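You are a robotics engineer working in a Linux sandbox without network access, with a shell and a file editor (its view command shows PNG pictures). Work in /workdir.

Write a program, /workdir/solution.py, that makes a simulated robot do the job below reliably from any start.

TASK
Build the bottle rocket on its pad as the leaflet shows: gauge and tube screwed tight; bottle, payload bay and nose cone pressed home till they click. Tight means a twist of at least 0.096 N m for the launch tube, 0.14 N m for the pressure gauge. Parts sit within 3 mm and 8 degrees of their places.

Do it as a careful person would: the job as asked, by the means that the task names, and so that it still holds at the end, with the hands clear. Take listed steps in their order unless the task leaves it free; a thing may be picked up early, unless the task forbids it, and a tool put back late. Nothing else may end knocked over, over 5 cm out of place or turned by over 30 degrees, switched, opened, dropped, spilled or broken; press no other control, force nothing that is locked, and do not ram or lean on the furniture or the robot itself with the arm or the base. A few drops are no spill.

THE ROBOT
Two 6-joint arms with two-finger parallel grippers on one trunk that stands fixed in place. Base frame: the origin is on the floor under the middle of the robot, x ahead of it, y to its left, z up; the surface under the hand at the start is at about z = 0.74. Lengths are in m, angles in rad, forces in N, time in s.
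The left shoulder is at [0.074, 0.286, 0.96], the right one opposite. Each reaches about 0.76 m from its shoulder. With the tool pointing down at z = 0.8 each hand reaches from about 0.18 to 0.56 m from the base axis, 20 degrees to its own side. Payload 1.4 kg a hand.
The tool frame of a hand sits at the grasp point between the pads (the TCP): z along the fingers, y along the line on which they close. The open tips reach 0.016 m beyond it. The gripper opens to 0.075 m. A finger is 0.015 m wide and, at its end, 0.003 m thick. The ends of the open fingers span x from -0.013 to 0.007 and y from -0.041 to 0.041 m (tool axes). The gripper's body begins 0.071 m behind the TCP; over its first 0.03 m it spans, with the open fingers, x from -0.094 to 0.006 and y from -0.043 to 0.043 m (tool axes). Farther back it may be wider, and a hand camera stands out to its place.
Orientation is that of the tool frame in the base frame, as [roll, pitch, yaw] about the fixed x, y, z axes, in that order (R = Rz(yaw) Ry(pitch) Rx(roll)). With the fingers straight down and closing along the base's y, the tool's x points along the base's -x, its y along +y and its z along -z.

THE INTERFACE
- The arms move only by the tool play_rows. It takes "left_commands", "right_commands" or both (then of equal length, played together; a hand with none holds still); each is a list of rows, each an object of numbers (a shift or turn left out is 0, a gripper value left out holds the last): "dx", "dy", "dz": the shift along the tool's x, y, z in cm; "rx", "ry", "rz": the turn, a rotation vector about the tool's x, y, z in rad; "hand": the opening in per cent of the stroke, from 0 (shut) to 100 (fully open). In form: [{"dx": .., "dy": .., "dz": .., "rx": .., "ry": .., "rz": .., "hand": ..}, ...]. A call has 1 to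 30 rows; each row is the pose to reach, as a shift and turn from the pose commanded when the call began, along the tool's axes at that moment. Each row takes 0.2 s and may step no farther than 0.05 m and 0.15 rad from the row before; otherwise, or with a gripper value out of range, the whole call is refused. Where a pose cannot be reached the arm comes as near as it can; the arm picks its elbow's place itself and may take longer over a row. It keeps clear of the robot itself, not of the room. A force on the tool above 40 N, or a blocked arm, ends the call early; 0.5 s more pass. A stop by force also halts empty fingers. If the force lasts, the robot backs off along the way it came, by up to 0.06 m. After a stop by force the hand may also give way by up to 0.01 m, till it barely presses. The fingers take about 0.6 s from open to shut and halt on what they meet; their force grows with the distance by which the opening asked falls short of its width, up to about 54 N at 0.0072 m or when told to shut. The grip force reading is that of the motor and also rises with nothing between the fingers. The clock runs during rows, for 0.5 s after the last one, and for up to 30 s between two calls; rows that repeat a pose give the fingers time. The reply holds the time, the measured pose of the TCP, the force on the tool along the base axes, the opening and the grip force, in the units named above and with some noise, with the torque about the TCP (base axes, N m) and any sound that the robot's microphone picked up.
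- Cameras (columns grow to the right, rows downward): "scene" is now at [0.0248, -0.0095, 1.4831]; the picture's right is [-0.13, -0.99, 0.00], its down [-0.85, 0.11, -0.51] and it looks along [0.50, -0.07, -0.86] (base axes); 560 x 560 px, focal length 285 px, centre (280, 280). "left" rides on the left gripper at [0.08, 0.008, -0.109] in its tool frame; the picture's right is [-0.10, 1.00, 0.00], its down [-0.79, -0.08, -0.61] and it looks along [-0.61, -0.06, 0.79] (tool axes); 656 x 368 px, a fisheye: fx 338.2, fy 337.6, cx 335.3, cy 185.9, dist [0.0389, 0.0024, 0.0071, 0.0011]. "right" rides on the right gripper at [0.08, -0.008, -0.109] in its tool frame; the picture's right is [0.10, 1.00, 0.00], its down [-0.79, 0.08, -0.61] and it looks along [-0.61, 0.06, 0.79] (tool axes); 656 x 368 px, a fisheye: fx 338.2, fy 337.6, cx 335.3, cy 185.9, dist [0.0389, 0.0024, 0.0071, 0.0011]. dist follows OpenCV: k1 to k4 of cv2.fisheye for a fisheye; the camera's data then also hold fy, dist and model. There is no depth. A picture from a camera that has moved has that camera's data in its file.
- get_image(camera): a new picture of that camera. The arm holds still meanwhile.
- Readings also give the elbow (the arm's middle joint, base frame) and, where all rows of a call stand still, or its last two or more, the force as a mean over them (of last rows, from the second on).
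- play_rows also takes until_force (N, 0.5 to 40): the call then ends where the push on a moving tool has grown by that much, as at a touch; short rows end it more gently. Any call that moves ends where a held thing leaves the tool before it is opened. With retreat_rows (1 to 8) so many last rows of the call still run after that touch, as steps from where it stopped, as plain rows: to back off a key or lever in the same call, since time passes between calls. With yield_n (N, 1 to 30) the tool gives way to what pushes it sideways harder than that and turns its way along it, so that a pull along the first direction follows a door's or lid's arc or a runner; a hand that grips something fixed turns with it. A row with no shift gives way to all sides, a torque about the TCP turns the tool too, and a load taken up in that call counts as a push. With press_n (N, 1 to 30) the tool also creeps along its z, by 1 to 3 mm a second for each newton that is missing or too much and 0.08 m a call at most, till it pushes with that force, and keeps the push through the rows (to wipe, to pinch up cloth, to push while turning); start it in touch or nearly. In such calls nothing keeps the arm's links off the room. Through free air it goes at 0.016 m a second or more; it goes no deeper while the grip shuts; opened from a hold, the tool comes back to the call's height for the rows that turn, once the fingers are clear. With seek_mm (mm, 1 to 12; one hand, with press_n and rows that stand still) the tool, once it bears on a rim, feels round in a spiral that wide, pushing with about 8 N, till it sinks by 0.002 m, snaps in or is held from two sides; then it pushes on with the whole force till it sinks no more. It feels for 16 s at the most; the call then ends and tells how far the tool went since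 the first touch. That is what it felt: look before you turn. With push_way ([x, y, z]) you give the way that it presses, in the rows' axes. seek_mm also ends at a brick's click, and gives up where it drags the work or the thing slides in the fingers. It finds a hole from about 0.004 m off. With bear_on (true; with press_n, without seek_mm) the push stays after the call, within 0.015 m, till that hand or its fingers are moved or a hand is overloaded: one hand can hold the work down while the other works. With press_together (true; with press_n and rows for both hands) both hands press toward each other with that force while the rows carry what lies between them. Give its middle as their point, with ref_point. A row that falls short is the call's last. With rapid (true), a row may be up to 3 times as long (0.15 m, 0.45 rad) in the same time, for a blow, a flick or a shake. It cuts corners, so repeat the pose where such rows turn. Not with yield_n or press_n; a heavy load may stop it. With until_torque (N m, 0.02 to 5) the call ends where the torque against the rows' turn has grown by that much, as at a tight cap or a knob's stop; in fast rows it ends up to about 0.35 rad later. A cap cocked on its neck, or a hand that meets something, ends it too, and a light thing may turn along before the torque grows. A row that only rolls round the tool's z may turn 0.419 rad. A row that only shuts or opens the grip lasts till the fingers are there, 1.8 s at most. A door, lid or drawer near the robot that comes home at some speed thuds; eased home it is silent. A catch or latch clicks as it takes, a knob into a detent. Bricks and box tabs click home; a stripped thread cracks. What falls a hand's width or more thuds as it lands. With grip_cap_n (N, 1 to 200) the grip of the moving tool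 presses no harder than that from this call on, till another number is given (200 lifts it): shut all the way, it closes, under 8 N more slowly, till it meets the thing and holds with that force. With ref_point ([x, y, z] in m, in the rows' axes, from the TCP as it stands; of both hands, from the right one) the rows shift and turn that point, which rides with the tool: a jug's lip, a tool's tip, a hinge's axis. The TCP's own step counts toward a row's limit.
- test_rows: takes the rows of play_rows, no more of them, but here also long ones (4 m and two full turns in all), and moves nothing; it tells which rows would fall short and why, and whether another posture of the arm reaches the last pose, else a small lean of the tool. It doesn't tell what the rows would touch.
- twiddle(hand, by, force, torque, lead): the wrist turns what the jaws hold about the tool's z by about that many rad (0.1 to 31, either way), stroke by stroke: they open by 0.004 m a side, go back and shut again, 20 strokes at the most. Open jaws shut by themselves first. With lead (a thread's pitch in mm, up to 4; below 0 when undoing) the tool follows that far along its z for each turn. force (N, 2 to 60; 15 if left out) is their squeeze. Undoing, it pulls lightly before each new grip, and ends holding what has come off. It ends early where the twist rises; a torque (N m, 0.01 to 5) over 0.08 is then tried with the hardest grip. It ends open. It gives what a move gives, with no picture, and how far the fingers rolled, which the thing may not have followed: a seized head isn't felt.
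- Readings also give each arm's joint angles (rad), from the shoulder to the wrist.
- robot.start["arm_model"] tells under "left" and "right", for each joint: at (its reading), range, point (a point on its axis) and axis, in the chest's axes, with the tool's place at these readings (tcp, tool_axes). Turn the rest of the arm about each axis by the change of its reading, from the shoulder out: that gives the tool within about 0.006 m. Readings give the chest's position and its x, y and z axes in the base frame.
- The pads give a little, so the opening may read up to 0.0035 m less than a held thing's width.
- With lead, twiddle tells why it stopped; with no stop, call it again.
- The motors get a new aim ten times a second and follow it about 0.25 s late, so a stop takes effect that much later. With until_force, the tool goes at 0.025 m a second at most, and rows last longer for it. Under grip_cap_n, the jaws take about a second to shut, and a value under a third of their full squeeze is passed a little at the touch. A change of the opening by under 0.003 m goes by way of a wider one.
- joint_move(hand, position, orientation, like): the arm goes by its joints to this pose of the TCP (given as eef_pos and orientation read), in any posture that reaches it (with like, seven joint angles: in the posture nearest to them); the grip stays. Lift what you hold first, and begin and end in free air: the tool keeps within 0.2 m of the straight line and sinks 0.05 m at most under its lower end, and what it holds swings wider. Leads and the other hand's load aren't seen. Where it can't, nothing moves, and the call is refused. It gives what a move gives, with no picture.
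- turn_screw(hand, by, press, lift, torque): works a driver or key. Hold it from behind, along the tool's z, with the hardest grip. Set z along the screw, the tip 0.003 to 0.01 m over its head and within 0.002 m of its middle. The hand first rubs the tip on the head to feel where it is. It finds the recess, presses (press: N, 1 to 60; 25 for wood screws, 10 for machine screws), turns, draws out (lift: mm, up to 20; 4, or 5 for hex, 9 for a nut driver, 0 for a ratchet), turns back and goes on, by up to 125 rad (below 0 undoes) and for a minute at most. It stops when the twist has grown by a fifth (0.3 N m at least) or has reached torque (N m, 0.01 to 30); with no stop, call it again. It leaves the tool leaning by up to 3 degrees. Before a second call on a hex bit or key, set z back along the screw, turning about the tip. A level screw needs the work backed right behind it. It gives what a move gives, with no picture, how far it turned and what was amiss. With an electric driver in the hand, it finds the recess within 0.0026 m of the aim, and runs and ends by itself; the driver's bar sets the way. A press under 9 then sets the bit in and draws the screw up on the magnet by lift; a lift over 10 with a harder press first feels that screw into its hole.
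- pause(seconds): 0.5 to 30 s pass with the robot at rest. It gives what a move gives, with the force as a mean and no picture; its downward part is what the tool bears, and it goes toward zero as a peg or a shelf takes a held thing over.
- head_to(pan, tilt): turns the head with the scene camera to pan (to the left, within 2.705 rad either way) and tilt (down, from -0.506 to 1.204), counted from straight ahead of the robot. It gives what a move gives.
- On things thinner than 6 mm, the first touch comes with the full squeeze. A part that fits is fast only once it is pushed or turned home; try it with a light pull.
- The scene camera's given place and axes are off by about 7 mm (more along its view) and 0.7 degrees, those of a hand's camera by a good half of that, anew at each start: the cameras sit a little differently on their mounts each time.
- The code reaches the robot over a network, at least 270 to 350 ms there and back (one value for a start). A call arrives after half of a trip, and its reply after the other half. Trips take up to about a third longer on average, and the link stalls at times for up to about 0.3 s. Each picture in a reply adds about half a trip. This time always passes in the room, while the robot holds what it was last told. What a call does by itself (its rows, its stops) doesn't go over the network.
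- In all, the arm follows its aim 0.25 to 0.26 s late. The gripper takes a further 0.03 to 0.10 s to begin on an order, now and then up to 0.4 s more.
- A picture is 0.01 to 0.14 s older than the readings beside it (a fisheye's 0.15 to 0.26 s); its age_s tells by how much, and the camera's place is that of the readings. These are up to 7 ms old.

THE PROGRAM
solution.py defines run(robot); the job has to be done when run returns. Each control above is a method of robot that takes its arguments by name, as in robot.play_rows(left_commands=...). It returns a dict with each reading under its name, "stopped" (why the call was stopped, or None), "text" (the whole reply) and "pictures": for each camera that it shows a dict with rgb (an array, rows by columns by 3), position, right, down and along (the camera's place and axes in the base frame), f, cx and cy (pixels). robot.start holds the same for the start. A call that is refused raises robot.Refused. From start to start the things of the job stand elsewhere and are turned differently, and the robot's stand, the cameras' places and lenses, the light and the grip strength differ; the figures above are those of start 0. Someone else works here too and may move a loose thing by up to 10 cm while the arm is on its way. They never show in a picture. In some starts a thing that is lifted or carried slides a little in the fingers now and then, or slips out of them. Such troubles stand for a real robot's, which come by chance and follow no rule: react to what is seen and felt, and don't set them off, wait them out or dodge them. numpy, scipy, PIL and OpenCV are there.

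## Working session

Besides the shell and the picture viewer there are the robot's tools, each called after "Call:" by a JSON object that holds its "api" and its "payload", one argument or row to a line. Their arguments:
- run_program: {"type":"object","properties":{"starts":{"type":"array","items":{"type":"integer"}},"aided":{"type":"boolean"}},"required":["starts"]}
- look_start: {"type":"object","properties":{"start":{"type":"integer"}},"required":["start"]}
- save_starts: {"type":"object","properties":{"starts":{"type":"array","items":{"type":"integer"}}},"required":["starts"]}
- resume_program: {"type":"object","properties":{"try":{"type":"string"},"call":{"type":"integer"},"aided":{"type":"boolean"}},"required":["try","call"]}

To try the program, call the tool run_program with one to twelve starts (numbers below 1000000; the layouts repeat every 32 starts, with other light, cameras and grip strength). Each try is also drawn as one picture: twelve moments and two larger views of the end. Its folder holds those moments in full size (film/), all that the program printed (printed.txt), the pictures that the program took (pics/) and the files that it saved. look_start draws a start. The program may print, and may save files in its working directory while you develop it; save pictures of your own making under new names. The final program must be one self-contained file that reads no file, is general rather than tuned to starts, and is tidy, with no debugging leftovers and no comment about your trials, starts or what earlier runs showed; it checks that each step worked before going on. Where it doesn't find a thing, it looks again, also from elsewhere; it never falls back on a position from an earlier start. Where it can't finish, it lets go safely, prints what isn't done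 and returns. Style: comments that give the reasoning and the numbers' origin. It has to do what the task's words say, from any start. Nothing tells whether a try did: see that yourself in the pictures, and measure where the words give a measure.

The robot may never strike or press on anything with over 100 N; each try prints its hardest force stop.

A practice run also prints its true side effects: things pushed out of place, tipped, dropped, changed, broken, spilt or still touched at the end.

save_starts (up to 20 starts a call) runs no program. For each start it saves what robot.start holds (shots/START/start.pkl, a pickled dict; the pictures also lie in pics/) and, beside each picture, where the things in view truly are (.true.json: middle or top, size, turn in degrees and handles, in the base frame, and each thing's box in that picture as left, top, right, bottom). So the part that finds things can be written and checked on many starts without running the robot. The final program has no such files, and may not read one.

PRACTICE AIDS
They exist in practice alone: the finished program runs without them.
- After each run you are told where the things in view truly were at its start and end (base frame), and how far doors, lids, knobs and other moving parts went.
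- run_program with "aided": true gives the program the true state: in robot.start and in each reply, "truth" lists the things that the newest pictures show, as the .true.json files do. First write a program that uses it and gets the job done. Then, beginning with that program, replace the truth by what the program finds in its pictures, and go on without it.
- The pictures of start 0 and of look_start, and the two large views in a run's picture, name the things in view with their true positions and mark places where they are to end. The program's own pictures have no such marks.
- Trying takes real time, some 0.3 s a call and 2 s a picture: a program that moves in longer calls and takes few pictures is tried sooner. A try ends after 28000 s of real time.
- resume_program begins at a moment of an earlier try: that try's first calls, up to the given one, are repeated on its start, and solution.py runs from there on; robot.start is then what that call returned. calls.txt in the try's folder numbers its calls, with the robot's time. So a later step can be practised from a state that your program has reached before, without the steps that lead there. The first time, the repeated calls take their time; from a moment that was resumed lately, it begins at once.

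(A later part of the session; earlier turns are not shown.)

```bash
cd /workdir && cat raw.py | head -40; python3 raw.py tube 45 4 4 057_start137:417,431,432,434,435,437,438,447
```

```text
# raw crops centred on a thing: raw.py kind half zoom cols RUN:n,n ...
exec(open('/workdir/off.py').read())
kind,half,zoom,cols=sys.argv[1],int(sys.argv[2]),float(sys.argv[3]),int(sys.argv[4]); ims=[]
for a in sys.argv[5:]:
    r,ns=a.split(':'); d=rundir(r); L={l['n']:l for l in loadall(d+'/looks.pkl')}
    for n in map(int,ns.split(',')):
        w=newworld(); restore(w,L[n]['world']); p,cam=picture(d,L[n],w); v=View(p,cam,w.posture())
        t=w.parts[kind] if kind in w.parts else w.state.members[L[n]['focus'][0]]
        u=v.project(t.middle()); im=cv2.getRectSubPix(p['rgb'][:,:,::-1].copy(),(2*half,2*half),tuple(map(float,u)))
        im=cv2.resize((255*(im/255.)**.7).astype(np.uint8),None,fx=zoom,fy=zoom,interpolation=cv2.INTER_CUBIC); cv2.putText(im,f'{r[-2:]}:{n}',(4,16),0,.55,(0,255,0),2); ims.append(im)
ims+=[ims[0]*0]*(-len(ims)%cols)
cv2.imwrite('v/a.png',np.vstack([np.hstack(ims[k:k+cols]) for k in range(0,len(ims),cols)]))
```

View /workdir/v/a.png

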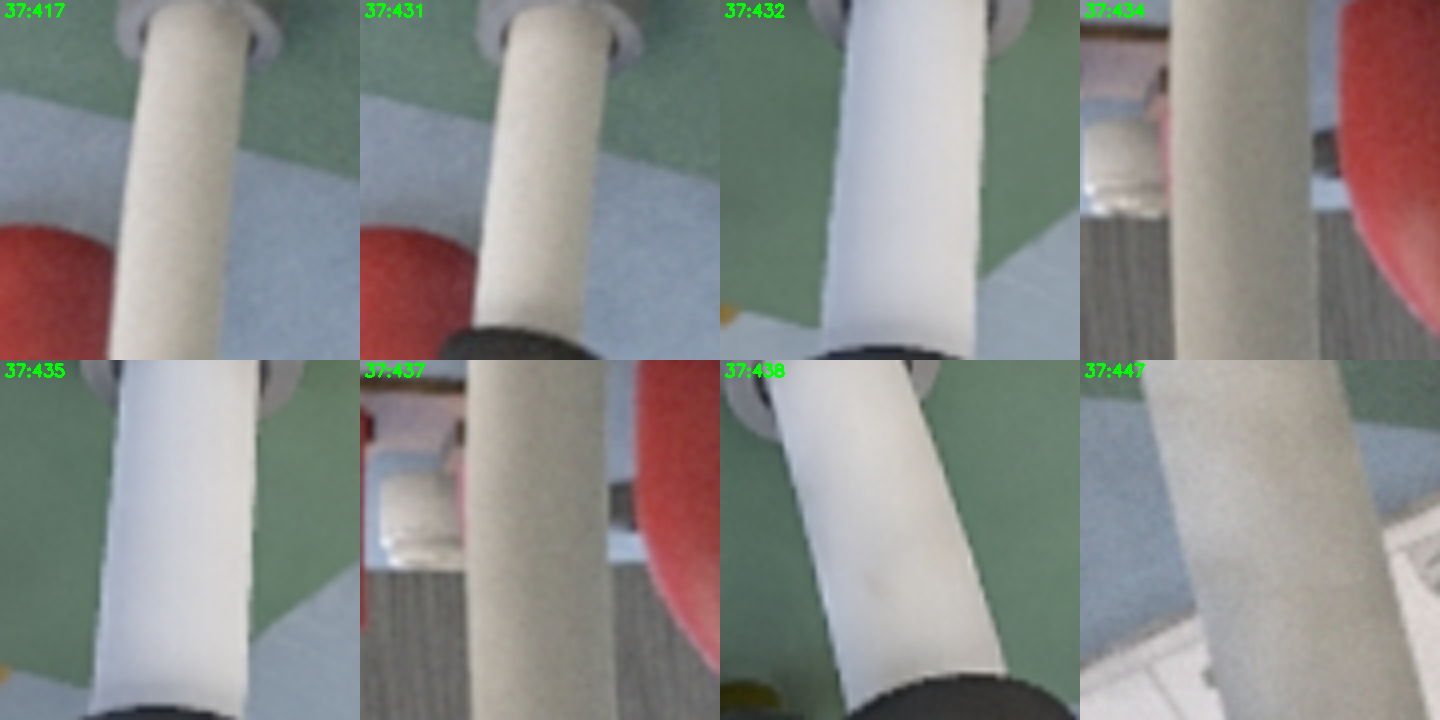

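```bash
cd /workdir && sed -e 's/u=v.project(t.middle())/u=v.project(t.place()+0.088*UP)/' -e 's/im=cv2.resize((255/im=im[::-1,::-1].copy(); im=cv2.resize((255/' raw.py > rawtop.py && python3 rawtop.py tube 45 3.5 5 057_start137:431,434,437,438,447 057_start129:295,298,301,302,310 057_start157:$(grep -E "look" runs/057_start157/log.txt | awk -F'[][]' '$2>280 && $2<310 && /seal/{printf "%s,",$2}' | cut -d, -f1-5); awk '/=== seal/{f=1} /=== collar/{f=0} f' runs/057_start157/log.txt | cut -c1-150 | sed -n 12,75p
```

```text
[274] look r | seal 0.65 e[-3.4  1.2  1.4] t1/1 | tube 0.88 e[-3.7  0.2  0.1] t0/0
[275]   to 88.5 h 88.1 off [0.6 0.9] [0.3 0.1 0.1] F [ 0.2 -0.8  0.8] 
[276]   to 86.5 h 86.8 off [ 0.7 -1.2] [-0.2 -0.2 -0. ] F [ 0.8 -0.6  0.2] 
[277] look l | seal 0.51 e[-2.6  2.1  1.9] t0/1 | tube 0.71 e[-3.6  0.2  0.1] t0/0
[278] look r | seal 0.63 e[-2.3  1.7  1.6] t0/1 | tube 1.03 e[-3.7  0.2  0.1] t0/0
[279]   to 84.5 h 84.5 off [-0.2 -0.2] [ 0.1  0.1 -0.1] F [-1.7  0.9  0.4] 
[280]   to 82.5 h 83.3 off [ 0.1 -0. ] [-0.1 -0.1 -0. ] F [ 1.5 -1.1  0.6] 
[281]   to 80.5 h 81.2 off [-0.   0.6] [-0.1  0.   0. ] F [ 3.4 -3.3  0.8] 
[282]   to 78.5 h 79.8 off [-1.1 -0.5] [-0.1 -0.  -0.1] F [-2.6  4.1 -0.3] 
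[283]   to 76.5 h 79.5 off [-0.2 -0.5] [-0.2 -0.2 -0. ] F [-0.4  0.   0.7] 
[284]   to 74.5 h 78.5 off [-0.1 -0.2] [-0.3 -0.3 -0.1] F [-0.2  1.2  1.5] 
[285]   to 72.5 h 76.5 off [ 1.2 -0.9] [-0.4 -0.4  0.1] F [0.1 0.4 0.7] 
[286]   to 70.5 h 76.0 off [ 1.3 -1.3] [-0.5 -0.6  0.1] F [-0.1  0.6  1.5] 
[287]   to 68.5 h 75.0 off [ 1.9 -1.5] [-0.7 -0.7  0. ] F [ 0.5 -0.1  0.6] 
[288]   to 66.5 h 73.5 off [ 2.8 -1.5] [-0.6 -0.7  0.1] F [-4.3  4.5  1.6] 
[289]   to 60.0 h 70.3 off [ 4.2 -4.1] [-0.9 -1.2  0.1] F [0. 0. 1.] 
[291] aligned seal aside [-0.6  0.5  0. ]
[292] look l | seal 0.31 e[-7.1  7.3  4.6] t1/26 | tube 0.92 e[-3.3  0.   0.1] t0/0
[293] look r | seal 0.19 e[-5.3  5.4  3.4] t2/26 | tube 1.15 e[-3.4  0.1  0.1] t0/0
[295] TROUBLE the seal is no longer between the fingers
[295] === seal
[295] home? seal [0. 0. 0.] lean 0.0 score nan
[295] helper worth 2.7 far 0.2
[297] look l | seal -0.34 e[ -1.6   1.  -72.6] t0/26
[298] look r | seal nan e[ -1.5   1.  -72.5] t0/26
[298] home? seal [0. 0. 0.] lean 0.0 score -0.34
[298] helper worth 2.7 far 0.2
[300] look l | seal -0.34 e[ -1.6   0.9 -72.6] t0/26
[301] look r | seal -0.48 e[ -1.6   0.9 -72.5] t0/26
[301] home? seal [0. 0. 0.] lean 0.0 score -0.34
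[301]   find seal [(-0.19, [0.44, -0.06]), (0.15, [0.44, -0.06]), (0.39, [0.44, -0.06]), (0.23, [0.44, -0.06]), (0.33, [0.44, -0.06]), (0.38, [0.44, -
[301] === seek seal
[309]   find seal [(-0.03, [0.44, -0.06]), (0.32, [0.44, -0.06]), (0.47, [0.44, -0.06]), (0.47, [0.44, -0.06]), (0.41, [0.44, -0.06]), (0.37, [0.44, -
[313]   find seal [(-0.02, [0.44, -0.06]), (0.22, [0.44, -0.06]), (0.37, [0.44, -0.06]), (0.36, [0.44, -0.06]), (0.29, [0.44, -0.06]), (0.2, [0.44, -0
[318]   find seal [(-0.0, [0.44, -0.06]), (0.22, [0.44, -0.06]), (0.41, [0.44, -0.06]), (0.38, [0.44, -0.06]), (0.35, [0.44, -0.06]), (0.25, [0.44, -0
[318] home? seal [-1.   0.2 73.4] lean 24.9 score 0.41
[318] leg 3.3 right tilt 20 goal
[321] look r | seal 0.56 e[-2.9  0.1  0.1] t26/26
[327] look r | seal 0.54 e[-2.8  0.2  0.1] t25/26
[329] gap 32.8
[330]   >> stopped in row 4 (right hand): the held thing left the tool; the commanded pose is now the measured one
[330] TROUBLE the right arm was stopped: stopped in row 4 (right hand): the held thing left the tool; the commanded pose is now the measured one
[333] look r | seal 0.15 e[-11.4  -9.3  24. ] t25/46
[335] === seal
[335] home? seal [0. 0. 0.] lean 0.0 score nan
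[335] helper worth 2.3 far 0.25
[337] look l | seal -0.25 e[ -1.8   3.9 -72.5] t0/46
[338] look r | seal -0.29 e[ -1.8   3.9 -72.5] t0/46
[338] home? seal [0. 0. 0.] lean 0.0 score -0.25
[338] helper worth 2.7 far 0.2
[341] look l | seal -0.05 e[ -1.8   3.9 -72.5] t0/46
[342] look r | seal 0.24 e[ -2.    3.9 -80.3] t0/46
[342] home? seal [-0.1 -0.  -7.8] lean 0.5 score 0.24
[342]   find seal [(-0.01, [0.44, -0.06]), (0.35, [0.44, -0.06]), (0.55, [0.44, -0.06]), (0.52, [0.44, -0.06]), (0.41, [0.44, -0.06]), (0.32, [0.44, -
[342] home? seal [ 1.  -3.5 74.6] lean 28.6 score 0.55
[342] leg 3.6 right tilt 20 goal
[345] look r | seal 0.69 e[-4.3 -0.8  1.6] t29/46
[349] look r | seal 0.67 e[-4.2 -0.8  1.6] t29/46
[353] gap 32.4
[355] look r | seal 0.52 e[-4.4 -2.3  5.6] t30/32
[355] leg 3.1 right tilt 23 goal
[357] look r | seal 0.34 e[-4.   0.6  5.5] t2/12 | tube 1.02 e[-3.8 -0.1  0.3] t0/0
[359] helper worth 2.6 far 0.25
[360] aligned seal aside [0. 0. 0.]
```

View /workdir/v/a.png

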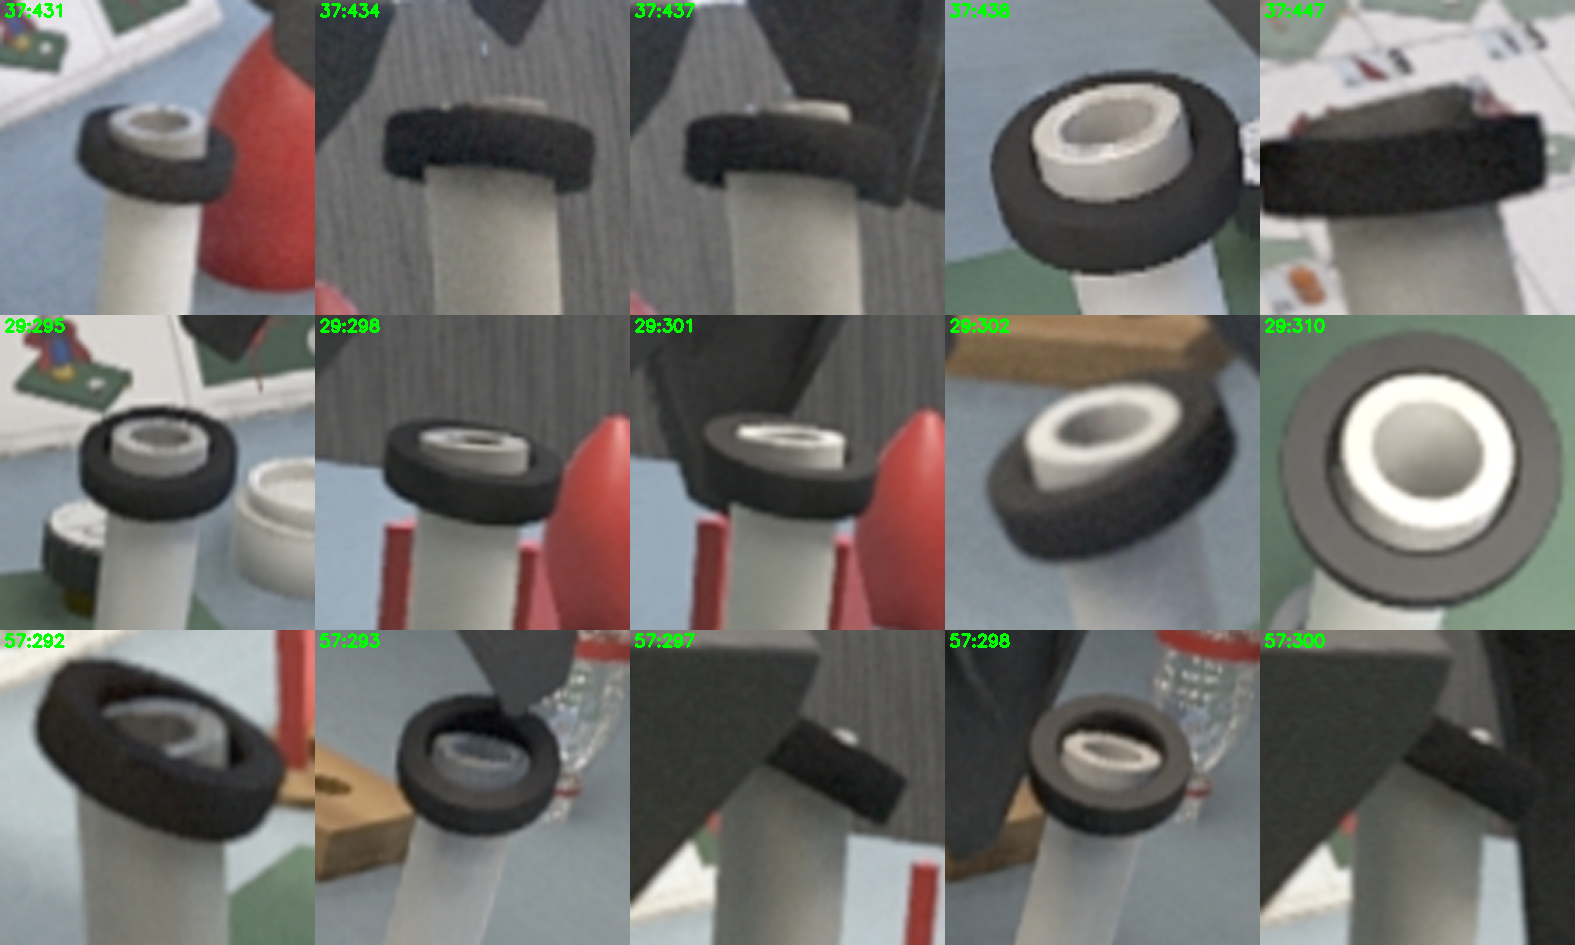

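```bash
cd /workdir && for s in 111 112 119 120 127; do echo "### $s"; awk '/=== tap/{f=14} f>0{print; f--}' runs/038_start$s/log.txt | grep -vE "helper|leg" | cut -c1-130 | head -44; done
```

```text
### 111
[329] === tap
[332] look r | tube 1.41 e[ 4.5 -4.5  0.1] t0/0
[334]   tap [-0.9  1.4 22.8] [-5.1 -3.5 -0.1]
[335]   tap [-0.  -0.4 18.7] [0.5 0.2 0.9]
[336]   tap [-1.1 -0.9 13.2] [-2.5 -0.2 -0.5]
[337]   tap [-0.8 -1.1 11.6] [-3.3 -0.4  1. ]
[338]   tap [-1.3 -0.8 10.6] [-0.8  0.2  4.4]
[339] home? seal [0. 0. 0.] lean 0.0 score nan
[341] look l | seal -0.11 e[  3.4  -5.4 -72.7] t0/23
[342] look r | seal -0.26 e[  3.3  -5.4 -72.7] t0/23
[342] home? seal [0. 0. 0.] lean 0.0 score -0.11
[344] look l | seal -0.09 e[  3.3  -5.4 -72.7] t0/23
[345] === tap
[348] look r | tube 1.41 e[ 4.2 -4.5  0.1] t0/0
[350]   tap [ 0.4 -0.4 24.9] [-1.4 -0.9  0.1]
[351]   tap [-0.3 -0.3 19.1] [0.2 0.  0.3]
[352]   tap [ 0.2 -0.3 15. ] [-0.5 -0.4  1. ]
[353]   tap [ 0.2 -0.8 11.5] [0.7 0.3 1.6]
[354]   tap [-0.4  0.2 10.9] [-3.6 -2.   2.5]
[355] home? seal [0. 0. 0.] lean 0.0 score nan
[357] look l | seal -0.14 e[  3.1  -4.4 -72.7] t0/22
[358] look r | seal -0.17 e[  3.1  -4.4 -72.7] t0/22
[358] home? seal [0. 0. 0.] lean 0.0 score -0.14
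[360] look l | seal -0.12 e[  3.1  -4.4 -72.7] t0/22
### 112
[263] === tap
[266] look l | tube 0.95 e[ 5.4  3.8 -0. ] t0/0
[268]   tap [-0.5  0.4 22.6] [-1.2  1.4 -0.6]
[269]   tap [ 1.  -1.3 19.7] [-1.2  0.5  0.9]
[270]   tap [ 0.1 -0.2 15.1] [ 0.3 -0.3  0.6]
[271]   tap [ 1.  -1.  10.6] [-3.7  3.1  0. ]
[272]   tap [ 1.4 -1.2  9.3] [-0.2  1.1  1.6]
[273] home? seal [0. 0. 0.] lean 0.0 score nan
[275] look l | seal -0.14 e[  4.4   4.6 -72.8] t0/19
[275] home? seal [0. 0. 0.] lean 0.0 score -0.14
[277] look l | seal -0.19 e[  4.4   4.6 -72.8] t0/19
[278] look r | seal 0.12 e[  4.4   4.6 -72.7] t0/19
[278] === tap
[281] look l | tube 0.90 e[5.4 3.7 0. ] t0/0
[283]   tap [ 0.1  0.4 24.6] [1.1 0.4 0.7]
[284]   tap [-0.3  0.5 18.1] [-0.4  2.5  0. ]
[285]   tap [ 0.9 -0.2 14.6] [-0.6  0.   1.8]
[286]   tap [-0.1 -0.3 10.1] [ 0.1 -0.7  1.1]
[287]   tap [ 0.1 -0.6  5. ] [0.6 0.3 1.6]
[288] home? seal [0. 0. 0.] lean 0.0 score nan
[290] look l | seal 0.42 e[ 5.2  4.4 -0.2] t1/0
[290] home? seal [-0.1 -0.3 -0.4] lean 0.7 score 0.42
[290] mark
[290] === collar
### 119
[364] === tap
[367] look l | tube 1.55 e[ 4.  -6.  -0.1] t0/0
[369]   tap [ 0.4  0.4 24.1] [0.3 0.1 0.3]
[370]   tap [-1.2  0.7 19.2] [ 0.6 -0.6 -0.3]
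[371]   tap [-0.2  1.  13.7] [-5.2  2.  -0.7]
[372]   tap [ 1.1 -0.4 11.3] [-0.6  0.5  0.8]
[373]   tap [ 0.9 -0.6 11. ] [0.4 0.1 5.5]
[374] home? seal [0. 0. 0.] lean 0.0 score nan
[376] look l | seal -0.18 e[  3.1  -5.1 -72.8] t0/22
[376] home? seal [0. 0. 0.] lean 0.0 score -0.18
[378] look l | seal -0.22 e[  3.   -5.1 -72.8] t0/22
[379] look r | seal -0.02 e[  3.1  -5.1 -72.8] t0/22
### 120
[289] === tap
[292] look r | tube 1.24 e[ 7.1 -1.3  0.1] t0/0
[294]   tap [-0.3  1.7 23.7] [ 0.2  0.8 -0.1]
[295]   tap [ 0.3  0.8 18.6] [-0.1  0.9  1.3]
[296]   tap [ 0.6 -0.3 14.2] [0.2 1.1 0.5]
[297]   tap [ 0.1  0.1 11.4] [-0.2 -0.1  1.8]
[298]   tap [-0.9  0.7 11.1] [3.1 3.7 4.5]
[299] home? seal [0. 0. 0.] lean 0.0 score nan
[301] look l | seal -0.21 e[  6.2  -2.2 -72.7] t0/22
[302] look r | seal -0.30 e[  6.2  -2.1 -72.7] t0/22
[302] home? seal [0. 0. 0.] lean 0.0 score -0.21
[304] look l | seal -0.13 e[  6.1  -2.2 -72.7] t0/22
[305] === tap
[308] look l | tube 1.13 e[ 7.  -1.2  0.2] t0/0
[310]   tap [-0.4  0.9 23.7] [ 0.2 -0.4  0.2]
[311]   tap [ 1.3 -0.1 18. ] [-1.9  1.3  1. ]
[312]   tap [-0.6 -0.7 12.4] [ 0.1  0.4 -0.8]
[313]   tap [-0.8 -1.3  7.6] [0.2 0.1 0.9]
[314]   tap [ 0.4 -1.5  4.8] [-3.6  0.5  0.5]
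[315] home? seal [0. 0. 0.] lean 0.0 score nan
[317] look l | seal -0.24 e[  6.1  -2.2 -72.6] t0/21
[317] home? seal [0. 0. 0.] lean 0.0 score -0.24
[319] look l | seal -0.15 e[  6.1  -2.2 -72.6] t0/21
[320] look r | seal 0.19 e[  5.9  -2.6 -80.2] t0/21
### 127
[328] === tap
[331] look l | tube 1.44 e[ 4.  -2.4 -0.3] t0/0
[333]   tap [ 0.8  0.9 24.5] [ 0.4 -0.9  0.2]
[334]   tap [ 0.   0.3 19.4] [-6.3  4.1 -0.3]
[335]   tap [ 0.4 -0.6 15.7] [0.1 0.6 0.2]
[336]   tap [-0.1 -0.1 10.3] [-0.5  0.9  1.9]
[337]   tap [1.2 0.7 9. ] [-4.6  2.2  2.2]
[338] home? seal [0. 0. 0.] lean 0.0 score nan
[340] look l | seal -0.27 e[  3.1  -1.5 -73.1] t0/28
[340] home? seal [0. 0. 0.] lean 0.0 score -0.27
[342] look l | seal -0.24 e[  3.1  -1.6 -73.1] t0/28
[343] look r | seal 0.27 e[  3.   -2.  -79.5] t0/28
[343] === tap
[346] look l | tube 1.53 e[ 4.2 -2.5 -0.3] t0/0
[348]   tap [ 0.2  0.7 19.3] [-2.3  0.9 -0.6]
[349]   tap [ 0.3 -0.5 16.6] [ 0.7 -0.4  0.8]
[350]   tap [-0.3 -0.1 12.4] [ 1.8 -0.5  0.7]
[351]   tap [-0.6 -0.2  9.2] [ 1.6 -0.5  0.4]
[352]   tap [-0.4  0.3  8.7] [-0.9  1.1  3.3]
[353] home? seal [0. 0. 0.] lean 0.0 score nan
[355] look l | seal -0.29 e[  3.2  -1.6 -73.1] t0/28
[355] home? seal [0. 0. 0.] lean 0.0 score -0.29
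[357] look l | seal -0.23 e[  3.2  -1.6 -73.1] t0/28
[358] look r | seal 0.28 e[  3.   -1.9 -79. ] t0/28
[407] === tap
[410] look r | tube 0.83 e[ 4.1 -2.7 -0.2] t0/0
[412]   tap [-1.7  0.9 25.8] [0.5 0.3 0.1]
[413]   tap [-0.5  0.5 19.3] [-5.2 -3.3 -0.1]
[414]   tap [ 0.4  1.1 13.8] [0.9 1.5 2.1]
[415]   tap [ 0.4  1.  10.8] [3.4 2.6 1.4]
[416]   tap [ 1.7 -0.6 10.2] [-2.  -1.6  0.7]
[417] home? seal [0. 0. 0.] lean 0.0 score nan
[419] look l | seal -0.16 e[  4.1  -2.7 -72. ] t0/17
[420] look r | seal nan e[  4.2  -2.8 -72. ] t0/17
[420] home? seal [0. 0. 0.] lean 0.0 score -0.16
[422] look l | seal -0.21 e[  4.1  -2.8 -72. ] t0/17
[423] === tap
[426] look r | tube 0.75 e[ 4.2 -3.  -0.2] t0/0
[428]   tap [-1.2  1.  25.7] [-5.7 -2.5 -0.7]
[429]   tap [-1.2  0.6 19.8] [-3.6 -1.1  0.1]
[430]   tap [-0.1  0.9 15.7] [-0.4  0.1  0. ]
[431]   tap [-0.   1.5 12.2] [ 0.9  0.1 -1.3]
[432]   tap [ 2.  -0.3  8.1] [-3.2 -1.9  0.9]
[433] home? seal [0. 0. 0.] lean 0.0 score nan
```

```bash
cd /workdir && sed -n 90,130p src/c_parts.py; cat src/h_space.py | head -90
```

```text
    .post(30, 0, 24).post(26, 0, 33),
    ballast=Shape().turned('lead', [(0, 0), (21.25, 0), (21.25, 18), (14.5, 18, 'black'),
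                                    (14.5, 12.9, 'lead'), (0, 12.9)]).post(21.3, 0, 18),
    chute=Shape().turned('orange', [(0, 0), (10.7, 0), (13.6, 2.9), (13.6, 14.9, 'white'),
                                    (13.6, 19.5, 'orange'), (13.6, 31.1), (10.7, 34), (0, 34)])
    .post(14, 0, 34),
    nose=Shape().turned('red', [(0, 50), (26.7, 30), (26.7, 0), (29.1, 0), (29.2, 20), (29.6, 35),
                                (28.3, 50), (24.5, 62), (17.7, 75), (11, 84), (5.7, 90.5), (0, 93)],
                        soft=[1])
    .post(29.6, 0, 56).post(24, 0, 72).post(15, 0, 87).post(6, 0, 93),
).items()}

# A finger's cross-sections from the tip back: z, x of its front and back, y of its inner and
# outer face at the front, y of its outer face at the back; y counts from where the pads meet.
FINGER = np.array([(15.0, 6.6, -5.7, 0.0, 2.65, 2.65),
                   (-12.1, 6.5, -28.4, 0.65, 7.6, 5.0),
                   (-50.5, 6.7, -64.7, 3.7, 23.3, 9.0),
                   (-60.0, 4.5, -80.0, 4.5, 25.2, 12.0)])


def finger_shape(side):
    finger = Shape()
    rings = [[(front, side * inner, z), (front, side * outer, z), (back, side * inner, z),
              (back, side * thin, z)] for z, front, back, inner, outer, thin in FINGER]
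    for a, b in zip(rings, rings[1:]):
        finger.block('hand', a + b)
    return finger.done()


FINGERS = {side: finger_shape(side) for side in (-1, 1)}
# The gripper's body with its slides, its motor, and the camera on its stalk, in the tool's frame.
PALM = (Shape().box('any', (-94, 8), (-58, 58), (-101, -61))
        .box('any', (-80, -8), (-36, 36), (-200, -101))
        .box('any', (-10, 66), (-12, 12), (-135, -112)).done())
CAMERA_CASE = Shape().box('any', (62, 100), (-24, 24), (-132, -92)).done()
TRUNK = (Shape().box('any', (-80, 160), (-435, 435), (795, 857))
         .solid((-80, 165), (-440, 440), (790, 862)).post(60, 857, 1500).done())
LINK = Shape().turned('any', [(0, -50), (56, -50), (56, 310), (0, 310)]).done()


# ---------------------------------------------------------------------------
# Keeping clear of things
# ---------------------------------------------------------------------------

ROOMY = 0.035       # clearances are not told apart beyond this
STROKE = 0.075      # the gripper's full opening


def finger_balls():
    """Balls (x, y, z, radius) that fill the finger on the +y side."""
    balls = []
    for z in (13.7, 8, 1, -7, -15, -24, -34, -45, -55):
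        front, back, inner, outer, thin = (np.interp(-z, -FINGER[:, 0], c) for c in FINGER.T[1:])
        for share in np.linspace(0, 1, math.ceil((front - back) / (9 - min(z, 0) / 8)) + 1):
            r = (outer + share * (thin - outer) - inner) / 2
            balls.append((front - r + share * (back - front + 2 * r), inner + r, z, r))
    return np.array(balls) * MM


FINGER_BALLS = finger_balls()
# The gripper's body, its motor, the camera and its stalk; all are 4 mm larger than life.
BODY_BALLS = np.array(
    [(x, y, -84, 22) for x in (-78, -56, -32, -10) for y in (-38, -13, 13, 38)]
    + [(-44, 0, z, 42) for z in (-125, -160)] + [(80, y, -110, 19) for y in (-7, 7)]
    + [(x, 0, -128 + x / 5, 12) for x in (5, 25, 45, 62)]) * MM


def hand_balls(gap, load=np.zeros((0, 4))):
    """The hand's balls and those of its load, for an opening or for each of a stack of openings."""
    balls = np.vstack([BODY_BALLS, load, FINGER_BALLS, FINGER_BALLS * [1, -1, 1, 1]])
    side = np.repeat([0, 0.5, -0.5], [len(BODY_BALLS) + len(load), len(FINGER_BALLS), len(FINGER_BALLS)])
    return balls + np.multiply.outer(gap, np.outer(side, [0, 1, 0, 0]))


def link_balls(points):
    """Balls along the forearm and the wrist."""
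    share = np.linspace(0, 1, 6)[:, None]
    line = points[..., 2:3, :] * (1 - share) + points[..., 3:4, :] * share
    line = np.concatenate([line, points[..., 4:5, :]], -2)
    return np.concatenate([line, np.full(line.shape[:-1] + (1,), 0.055)], -1)


def placed(T, balls):
    centres = carry(T, balls[..., :3])
    return np.concatenate([centres, np.broadcast_to(balls[..., 3:], centres.shape[:-1] + (1,))], -1)


def room_between(a, b):
    """The narrowest gap between two sets of balls."""
    return (cdist(a[:, :3], b[:, :3]) - a[:, 3:] - b[:, 3]).min()


class Space:
    """What one arm has to keep clear of."""

    def __init__(self, world, arm, ignore=(), loaded=False, other_arm=True):
        self.arm = arm
        # The loose bottle stands on its neck and falls at a touch, so it is given a wider berth.
        self.solids = [(inv(t.pose()), t.shape, 0.012 * (t.kind == 'bottle' and not t.parent))
                       for t in world.things if t.known() and not any(t.rides_on(n) for n in (*ignore, arm))]
        self.solids.append((np.eye(4), TRUNK, 0))
        self.load = np.vstack([np.zeros((0, 4))] + [np.pad(carry(t.local, t.shape.skin), ((0, 0), (0, 1)))
                                                    for t in world.things if loaded and t.parent is arm])
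        other = world.arms[world.arms[0] is arm]
        self.other = np.vstack([link_balls(other.points), placed(other.tool, BODY_BALLS[::3]),
                                [[*other.tool[:3, 3], 0.05]]]) if other_arm else np.zeros((0, 4))

    def clearance(self, q, gap, grazing=False):
        """How far the arm stays from everything, for each of a stack of joint readings.

        With grazing, the fingertips may come down to the table."""
        points, _, tool = self.arm.chain(q)
        balls = np.concatenate([link_balls(points), placed(tool, hand_balls(gap, self.load))], 1)
        centres, radii = balls[..., :3].reshape(-1, 3), balls[..., 3].ravel()
        room = centres[:, 2] - radii - TABLE
        if grazing:
            room[(radii < 0.005) & (room > -0.0015)] += 0.01
        room = np.minimum(room, ROOMY)
        for T, shape, berth in self.solids:
            middle, far = carry(inv(T), shape.centre), shape.radius + berth + ROOMY
            near = np.flatnonzero(centres[:, 2] - radii < middle[2] + far)
            near = near[norm(centres[near] - middle) - radii[near] < far]
            if len(near):
                room[near] = np.minimum(room[near], shape.distance(carry(T, centres[near])) - radii[near] - berth)
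        room = room.reshape(len(q), -1).min(1)
        # The robot's own guard against meeting itself takes the gripper's body to be 12 mm larger still.
        body = placed(tool, BODY_BALLS).reshape(-1, 4)
        room = np.minimum(room, (TRUNK.distance(body[:, :3]) - body[:, 3] - 0.012).reshape(len(q), -1).min(1))
```

```bash
cd /workdir && awk -F'[][]' '$2>=482 && $2<=640' runs/057_start137/log.txt | grep -vE "  to |helper" | cut -c1-150 | head -70; cat moved.py; python3 moved.py 057_start137 'launch pad'
```

```text
[482]   >> stopped in row 8 (left hand): the held thing left the tool; the commanded pose is now the measured one
[482] TROUBLE the left arm was stopped: stopped in row 8 (left hand): the held thing left the tool; the commanded pose is now the measured one
[485] look l | seal -0.29 e[  8.6   2.1 100.1] t4/0
[487] === seal
[487] home? seal [0. 0. 0.] lean 0.0 score nan
[490] look l | seal 0.13 e[16.7 -2.7 -5.9] t0/0
[490] home? seal [-0.4  0.3 -6.3] lean 0.5 score 0.13
[492] look l | seal 0.16 e[16.6 -2.7 -5.9] t0/0
[493] look r | seal 0.19 e[16.7 -2.9 -6.2] t0/0
[493] home? seal [-0.5  0.1 -6.5] lean 0.3 score 0.19
[493]   find seal [(0.34, [0.53, 0.01]), (-0.28, [0.53, 0.01]), (-0.28, [0.53, 0.01]), (-0.14, [0.53, 0.01]), (-0.28, [0.53, 0.01]), (-0.26, [0.53, 0.
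[493] === seek seal
[511]   find seal [(0.34, [0.53, 0.01]), (-0.24, [0.53, 0.01]), (-0.18, [0.53, 0.01]), (-0.2, [0.53, 0.01]), (-0.21, [0.53, 0.01]), (-0.25, [0.53, 0.0
[511] leg 9.7 right tilt 50 goal
[514] look r | seal 0.37 e[102.5  -1.8  -7.9] t89/0
[514] TROUBLE the seal has moved
[514] === seal
[514] TROUBLE no way to bring the seal to its place
[514] === seal
[514] home? seal [0. 0. 0.] lean 0.0 score nan
[516] look l | seal 0.33 e[17.1 -2.8 -1.2] t0/0
[517] look r | seal nan e[17.1 -2.8 -1.2] t0/0
[517] home? seal [ 0.1  0.  -1.6] lean 0.3 score 0.33
[517] mark
[517] === collar
[517] leg 2.6 left tilt 30 goal
[520] look l | collar 0.97 e[1.1 7.  0.1] t0/0
[527] look l | collar 0.97 e[1.1 7.  0.1] t0/0
[530] gap 46.8
[532] look l | collar 0.99 e[2.3 7.1 0.6] t0/1
[532] leg 2.6 left tilt 29 goal
[534] look l | collar 0.97 e[3.1 5.2 0.5] t1/1 | tube 0.54 e[17.  -2.9  0.2] t0/0
[540] aligned collar aside [0. 0. 0.]
[541] look l | collar 0.75 e[10.3  1.5 -5.9] t1/47 | tube 0.53 e[17.  -2.9  0.2] t0/0
[542] look r | collar 0.38 e[ 9.3  1.5 -5.8] t1/48 | tube -0.25 e[17.  -2.9  0.2] t0/0
[546] aligned collar aside [-0.7  0.6  0. ]
[547] look l | collar 0.72 e[11.9  1.1 -5.4] t6/49 | tube -0.20 e[16.6 -3.1  0.2] t0/0
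[548] look r | collar 0.41 e[10.9  1.1 -5.4] t6/50 | tube -0.26 e[16.6 -3.   0.2] t0/0
[548] TROUBLE the tube is not where it was
[551] look l | collar 0.75 e[ 9.8  1.3 -3.7] t5/45
[552] look r | collar 0.17 e[ 9.6  1.4 -3.6] t5/45
[552] === collar
[552] leg 3.2 left tilt 26 goal
[555] look l | collar 0.79 e[ 9.4  1.7 -3.6] t0/47 | tube 0.54 e[16.7 -2.8  0.2] t0/0
[561] aligned collar aside [0. 0. 0.]
[562] look l | collar 0.77 e[11.5  0.5 -6. ] t2/48 | tube 0.50 e[16.7 -2.7  0.2] t0/0
[563] look r | collar 0.36 e[11.5  0.5 -6.1] t2/49 | tube -0.26 e[16.7 -2.7  0.2] t0/0
[567] aligned collar aside [-0.7  0.6  0. ]
[568] look l | collar 0.72 e[12.8 -0.1 -5.8] t6/50 | tube 0.65 e[16.5 -2.5  0.1] t0/0
[569] look r | collar 0.34 e[13.  -0.3 -5.9] t6/50 | tube -0.24 e[16.5 -2.5  0.1] t0/0
[573] aligned collar aside [ 0.1 -1.3  0. ]
[574] look l | collar 0.76 e[13.  -0.7 -4.9] t6/48 | tube 0.76 e[16.1 -2.3  0.1] t0/0
[575] look r | collar 0.35 e[12.8 -0.6 -4.8] t6/48 | tube -0.27 e[16.2 -2.3  0.1] t0/0
[579] aligned collar aside [0.9 1.2 0. ]
[580] look l | collar 0.75 e[12.7 -1.3 -4.6] t5/49 | tube 0.69 e[15.9 -2.2  0.1] t0/0
[581] look r | collar 0.34 e[13.  -1.4 -4.7] t5/49 | tube -0.27 e[15.9 -2.2  0. ] t0/0
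[584] aligned collar aside [-1.8 -0.3  0. ]
[585] look l | collar 0.77 e[13.9 -1.1 -3.4] t7/48 | tube 0.62 e[15.6 -1.9  0. ] t0/0
[586] look r | collar 0.28 e[13.9 -1.  -3.4] t7/48 | tube -0.26 e[15.6 -1.8  0. ] t0/0
[590] aligned collar aside [ 1.7 -1.1  0. ]
[591] look l | collar 0.78 e[13.  -1.8 -3.7] t5/49 | tube 0.72 e[15.1 -1.9 -0. ] t0/0
[592] look r | collar 0.32 e[13.3 -2.  -3.9] t5/49 | tube -0.25 e[15.1 -1.9 -0. ] t0/0
[596] aligned collar aside [-0.6  2.1  0. ]
[597] look l | collar 0.77 e[13.9 -2.2 -4.3] t5/50 | tube 0.69 e[14.5 -2.  -0.1] t0/0
[598] look r | collar 0.31 e[13.8 -2.1 -4.3] t5/50 | tube -0.17 e[14.5 -2.1 -0.1] t0/0
[601] aligned collar aside [-1.1 -2.1  0. ]
[602] look l | collar 0.77 e[14.5 -1.5 -4.2] t6/50 | tube 0.28 e[14.4 -1.5 -0.1] t0/0
[603] look r | collar 0.30 e[14.4 -1.4 -4.1] t6/51 | tube -0.14 e[14.4 -1.5 -0.1] t0/0
[606] aligned collar aside [2.4 0.9 0. ]
[607] look l | collar 0.79 e[13.4 -1.2 -4. ] t5/49 | tube 0.65 e[14.1 -1.1 -0.1] t0/0
# when things truly moved: moved.py RUN name...
import sys,pickle,numpy as np
f=open(f'runs/{sys.argv[1]}/looks.pkl','rb'); last={}
while True:
    try: l=pickle.load(f)
    except EOFError: break
    for t in l['truth'] or []:
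        if any(k in t['name'] for k in sys.argv[2:]) and t['name']!='rocket fin':
            p=last.get(t['name'])
            if p and (np.linalg.norm(np.subtract(p[1],t['centre']))>.004 or abs(p[2]-t['tilt'])>5): print(t['name'],p[0],'->',l['n'],t['centre'],t['yaw'],t['tilt'])
            last[t['name']]=(l['n'],t['centre'],t['tilt'])
launch pad 447 -> 453 [0.558, 0.013, 0.761] 9.0 0
launch pad 476 -> 481 [0.549, 0.017, 0.761] 6.0 0
launch pad 618 -> 622 [0.558, 0.16, 0.761] -47.0 0
launch pad 633 -> 643 [0.576, 0.159, 0.761] -48.0 0
launch pad 645 -> 653 [0.591, 0.154, 0.761] -49.0 0
launch pad 655 -> 664 [0.606, 0.151, 0.761] -49.0 0
```

```bash
cd /workdir && cat off.py; grep -n "def match" -A62 src/f_view.py; grep -n "def support" -A22 src/f_view.py
```

```text
# offline helpers: exec'd on top of the program's source
import sys,pickle,json,time,os,glob
sys.path.insert(0,'/workdir')
import build as _b
open('/tmp/sol.py','w').write(_b.source(upto=os.environ.get('UPTO','z')))
exec(compile(open('/tmp/sol.py').read(),'/tmp/sol.py','exec'))
from mont import mont
np.set_printoptions(precision=1,suppress=True,linewidth=200)
NAMES={'launch pad':'pad','neck seal':'seal','release collar':'collar','fin can':'can','rocket fin':'fin','ballast weight':'ballast','rolled parachute':'chute','launch tube':'tube','rocket bottle':'bottle','payload bay':'bay','nose cone':'nose','pressure gauge':'gauge','fin holder':'rack','bottle holder':'stand'}
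def truepose(t):
    n=NAMES[t['name']]; R=rot_z(t['yaw']*DEG); p=np.array([*t['centre'][:2],t['foot_top_z'][0]])
    if n=='pad': p=p-R@[0.010,0,0]
    if n=='fin': p=p-R@[0.0275,0,0]
    return n,frame(p,R)
def layout(i):
    import tab; T=tab.things(i%32); out={}
    for k,t in T.items():
        if k!='fins': n,P=truepose(t); out[n]=P
    if 'rack' not in out:
        P=[truepose(t)[1] for t in T['fins']]
        out['rack']=frame([*(np.mean([p[:3,3] for p in P],0)+P[0][:3,0]*.0255)[:2],TABLE],P[0][:3,:3])
    P=out['tube']; out['stand']=frame([*(P[:3,3]-P[:3,0]*.05)[:2],TABLE],P[:3,:3]@rot_z(TURN/2))
    return out
def overlay(w,view,zoom=1,crop=None,gamma=.8):
    im=(255*(np.clip(view.rgb[:,:,::-1],0,255)/255.)**gamma).astype(np.uint8)
    o=np.zeros(2)
    if crop: o=np.array(crop[:2]); im=im[crop[1]:crop[3],crop[0]:crop[2]]
    im=cv2.resize(im,None,fx=zoom,fy=zoom,interpolation=cv2.INTER_CUBIC)
    nodes=[t for t in w.things if t.known()]+(view.camera.parent.fingers if view.camera is not w.head_camera else [])
    for n,(e,c,s) in view.outlines(nodes,w.bodies(view.camera)).items():
        for p,cc in zip(view.project(carry(n.pose(),e[:,:3])),c):
            cv2.circle(im,tuple((((p-o+.5)*zoom-.5)*16).astype(int).tolist()),int(6+4*zoom),(255,255,0) if cc[0]!=cc[1] else (255,0,255),-1,cv2.LINE_AA,4)
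    return im
_d=open('/workdir/dev.py').read()
exec(_d[_d.index('def snapshot'):_d.index('class Tap')]); exec(_d[_d.index('def loadall'):_d.index('CPU=[0]')])
from PIL import Image
class FakeRobot:
    def __init__(s,i=0): s.start=pickle.load(open(f'/workdir/shots/{i}/start.pkl','rb'))
def rundir(r):
    return glob.glob(f'/workdir/runs/{r}')[0] if '_' in str(r) else sorted(glob.glob(f'/workdir/runs/{int(r):03d}_*'))[0]
def newworld():
    r=FakeRobot(); return World(r.start,functools.partial(Arm,r))
def picture(d,l,w):
    cam=w.state.members[l['camera']]; name='scene' if cam is w.head_camera else cam.parent.name
    return dict(l['pic'],rgb=np.array(Image.open(picfiles(d).get(l['n'],f"{d}/pics/000_{name}.png")).convert('RGB'))),cam
@functools.lru_cache(None)
def picfiles(d):
    calls=[int(x.split()[0]) for x in open(d+'/calls.txt') if 'get_image' in x]
    fs=sorted((f for f in glob.glob(d+'/pics/*.png') if not os.path.basename(f).startswith('000')),key=lambda f:int(os.path.basename(f).split('_')[0]))
    return dict(zip(calls[::-1],fs[::-1]))
def replay(d,l,w=None):
    """restore the world before a logged look, and redo it"""
    w=w or newworld(); restore(w,l['world']); p,cam=picture(d,l,w); M=w.state.members
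    return w,w.study(p,cam,[M[k] for k in l['focus']],l['search'])
def setread(w,l):
    M=w.state.members
    for a in w.arms:
        e=l['world']['members'][M.index(a)]; T=e['reading']
        a.read({f'{a.name}_eef_pos':T[:3,3],f'{a.name}_orientation':Rotation.from_matrix(T[:3,:3]).as_euler('xyz'),f'{a.name}_finger_gap':e['gap'],f'{a.name}_wrist_force':e['force'],f'{a.name}_moment':e['moment']})
    w.head.local=l['world']['members'][M.index(w.head)]['local']
def note(*a): pass
def rerun(d,each=None):
    """redo the survey of a run with the present code"""
    L=loadall(d+'/looks.pkl'); r=FakeRobot(); r.head_to=lambda **k:None; j=Job(r); w=j.world; M=w.state.members; it=iter(L); j.views=[]
    for a in w.arms: a.camera.local=L[0]['world']['members'][M.index(a.camera)]['local']
    def look(arm=None,*focus,widely=False):
        l=next(it); setread(w,l); p,cam=picture(d,l,w); v=w.study(p,cam,focus,widely); j.views.append(v)
        if each: each(w,v,l)
        return v
    j.look=j.look_from_above=look; j.travel=j.park=lambda *a,**k:None; j.survey()
    return j
def errors(w,i):
    L=layout(i); out={}
    for k,T in L.items():
        t=w.parts[k]
        out[k]=(t.place()-T[:3,3])*1e3 if t.known() else None
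    return out
def load(d):
    i=int(d.split('start')[1]); w=newworld(); restore(w,pickle.load(open(f'/workdir/worlds/{i%32}.pkl','rb'))); V=[]
    for l in loadall(d+'/looks.pkl')[:13]:
        setread(w,l); p,cam=picture(d,l,w); v=View(p,cam,w.posture()); v.read_colours(w.bodies(cam),w.table_colours.get(cam)); V.append(v)
    return i,w,V
def atlook(r,n):
    """a Job whose world is as it was just after the look at call n"""
    d=rundir(r); l=[l for l in loadall(d+'/looks.pkl') if l['n']==n][0]; j=Job(FakeRobot()); w,v=replay(d,l,j.world); j.view=v
    if l.get('grip'): j.grip=Grip(**l['grip'])
    return j
def show(r,ns,out='v/a.png',cols=2,after=True,zoom=1,crop=None):
    d=rundir(r); L=loadall(d+'/looks.pkl'); ims=[]
    for l in L:
        if l['n'] in ns:
            w,v=replay(d,l); im=overlay(w,v,zoom,crop); im=cv2.resize(im,(656,368)) if im.shape[0]==560 and not crop else im
            cv2.putText(im,str(l['n']),(5,20),0,.6,(0,255,0),2); ims.append(im)
    ims+=[ims[0]*0]*(-len(ims)%cols)
    cv2.imwrite(out,np.vstack([np.hstack(ims[k:k+cols]) for k in range(0,len(ims),cols)]))
def fitted(name):
    d='/workdir/runs/'+name; w=newworld(); restore(w,pickle.load(open(f'/workdir/fitted/{name}.pkl','rb'))); V=[]
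    for l in loadall(d+'/looks.pkl')[:13]:
        setread(w,l); p,cam=picture(d,l,w); V.append(View(p,cam,w.posture()))
    return w,V
FITTED=sorted(os.path.basename(f)[:-4] for f in glob.glob('/workdir/fitted/*.pkl'))
135:    def match(self, group, others, reach, detail=26):
136-        """Slide a drawing of some bodies over the picture, by up to reach pixels.
137-
138-        Returns a score from -1 (not there) over 0 (can't tell) to 1, the share of the drawing
139-        that is in sight, the best shift, and that shift's covariance."""
140-        corners = np.vstack([carry(T, shape.corners) for shape, T, _ in group])
141-        uv = np.clip(self.project(corners), -0.3 * self.size, 1.3 * self.size)
142-        step = max(1.0, math.sqrt(np.ptp(uv, axis=0).prod()) / detail, reach / 24)
143-        n = math.ceil(reach / step)
144-        counts = (np.ptp(uv, axis=0) / step).astype(int) + 8 + 2 * n
145-        uv = grid(uv.min(0) - (n + 3) * step, counts, step)
146-        inner = slice(n, counts[1] - n), slice(n, counts[0] - n)
147-        depth, who, _, colour = self.cast(group, uv[inner])
148-        behind, _, _, backdrop = self.cast(others, uv)
149-        drawn = (who >= 0) & (colour != ANY)
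150-        if not drawn.any():
151-            return 0, 0, None, None
152-        clear = self.shows(uv) & (behind > depth.min())
153-        seen = drawn & (depth < behind[inner] + 0.002)
154-        share = (seen & clear[inner]).sum() / drawn.sum()
155-        if seen.sum() < 8:
156-            return 0, share, None, None
157-        usual = self.like(backdrop, uv)
158-        # Beyond the table lies a pale wall, against which white proves nothing.
159-        wall = (behind > 8) & (abs(self.on_plane(uv, TABLE)[..., :2] - AREA[0]) > np.add(AREA[1], 0.1)).any(-1)
160-        usual[wall] = np.maximum(usual[wall], self.like(WHITE, uv[wall]))
161-
162-        def slide(values, mask):
163-            return cv2.matchTemplate(np.float32(values * clear), np.float32(mask), cv2.TM_CCORR)
164-
165-        gains = {c: self.like(c, uv) - usual for c in np.unique(colour[seen])}
166-        gain = sum(slide(values, seen & (colour == c)) for c, values in gains.items())
167-        count = slide(1, seen)
168-        # Its colours have to end at its outline.
169-        near, far = (cv2.dilate(np.uint8(who >= 0), np.ones((k, k))) for k in (3, 7))
170-        stray = slide(np.max([0 * usual, *gains.values()], 0), far > near) / (slide(1, far > near) + 4)
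171-        scores = gain / np.maximum(count, max(0.5 * seen.sum(), 10)) - stray
172-        shifts = grid((-n * step, -n * step), scores.shape[::-1], step).reshape(-1, 2)
173-        scores = scores.ravel()
174-        best = scores.argmax()
175-        weights = np.exp((scores - scores[best]) / 0.03)
176-        weights /= weights.sum()
177-        near_best = weights * (norm(shifts - shifts[best]) < 1.5 * step)
178-        shift = near_best @ shifts / near_best.sum()
179-        spread = (shifts - shift).T * weights @ (shifts - shift) + np.eye(2) * (1 + 0.7 * step) ** 2
180-        return scores[best], count.ravel()[best] / drawn.sum(), shift, spread
181-
182-    def outlines(self, nodes, bodies):
183-        """For each node, sample the edges that ought to show: points and tangents in its own
184-        frame, the colours on either side, and which side is the node's (0: both)."""
185-        eye, drafts = self.camera.place(), []
186-        for node in nodes:
187-            T = node.pose()
188-            edges = node.shape.edges(carry(inv(T), eye))
189-            apart = max(1.0, 2.5 / (self.scale(T[:3, 3]) * MM), len(edges) / 700)
190-            edges = edges[np.arange(0, len(edges), apart).astype(int)]
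191-            X, uv, normal, stretch = self.edge_places(T, edges)
192-            keep = self.shows(uv, 6) & (stretch > 0.35)
193-            drafts.append((edges[keep], norm(X - eye)[keep],
194-                           uv[keep, None] + normal[keep, None] * np.c_[[-2.2, -0.5, 0.5, 2.2]]))
195-        hits = self.cast(bodies, np.vstack([draft[2] for draft in drafts]))
196-        ends = np.cumsum([len(draft[0]) for draft in drafts])[:-1]
197-        samples = {}
215:    def support(self, node, bodies):
216-        """For each sample of a node's edges, how much better than by chance an edge shows just there."""
217-        edges, colours, _ = self.outlines([node], bodies)[node]
218-        if len(edges) < 6:
219-            return np.zeros(1)
220-        _, uv, normal, _ = self.edge_places(node.pose(), edges)
221-        miss, quality = self.find_edges(uv, normal, colours, 2)
222-        return quality / (1 + miss ** 2) - 0.1
223-
224-    def edge_places(self, T, edges):
225-        X = carry(T, edges[:, :3])
226-        uv = self.project(X)
227-        along = self.project(X + edges[:, 3:] @ T[:3, :3].T * 1e-4) - uv
228-        return X, uv, unit(along)[:, ::-1] * [1, -1], norm(along) / (1e-4 * self.scale(X))
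229-
230-    def find_edges(self, uv, normal, colours, reach):
231-        """How far along each normal the edge is found, and how well it shows (0 to 1)."""
232-        pitch = 0.5 if reach < 4 else 1.0
233-        n = round(1 / pitch)
234-        s = np.arange(-reach - 4, reach + 4.01, pitch)
235-        line = uv[:, None] + s[:, None] * normal[:, None]
236-        aside = normal[:, None, ::-1] * [1, -1]
237-        rgb = sum(cv2.remap(self.rgb, np.float32(line + k * aside), None, cv2.INTER_LINEAR,
```

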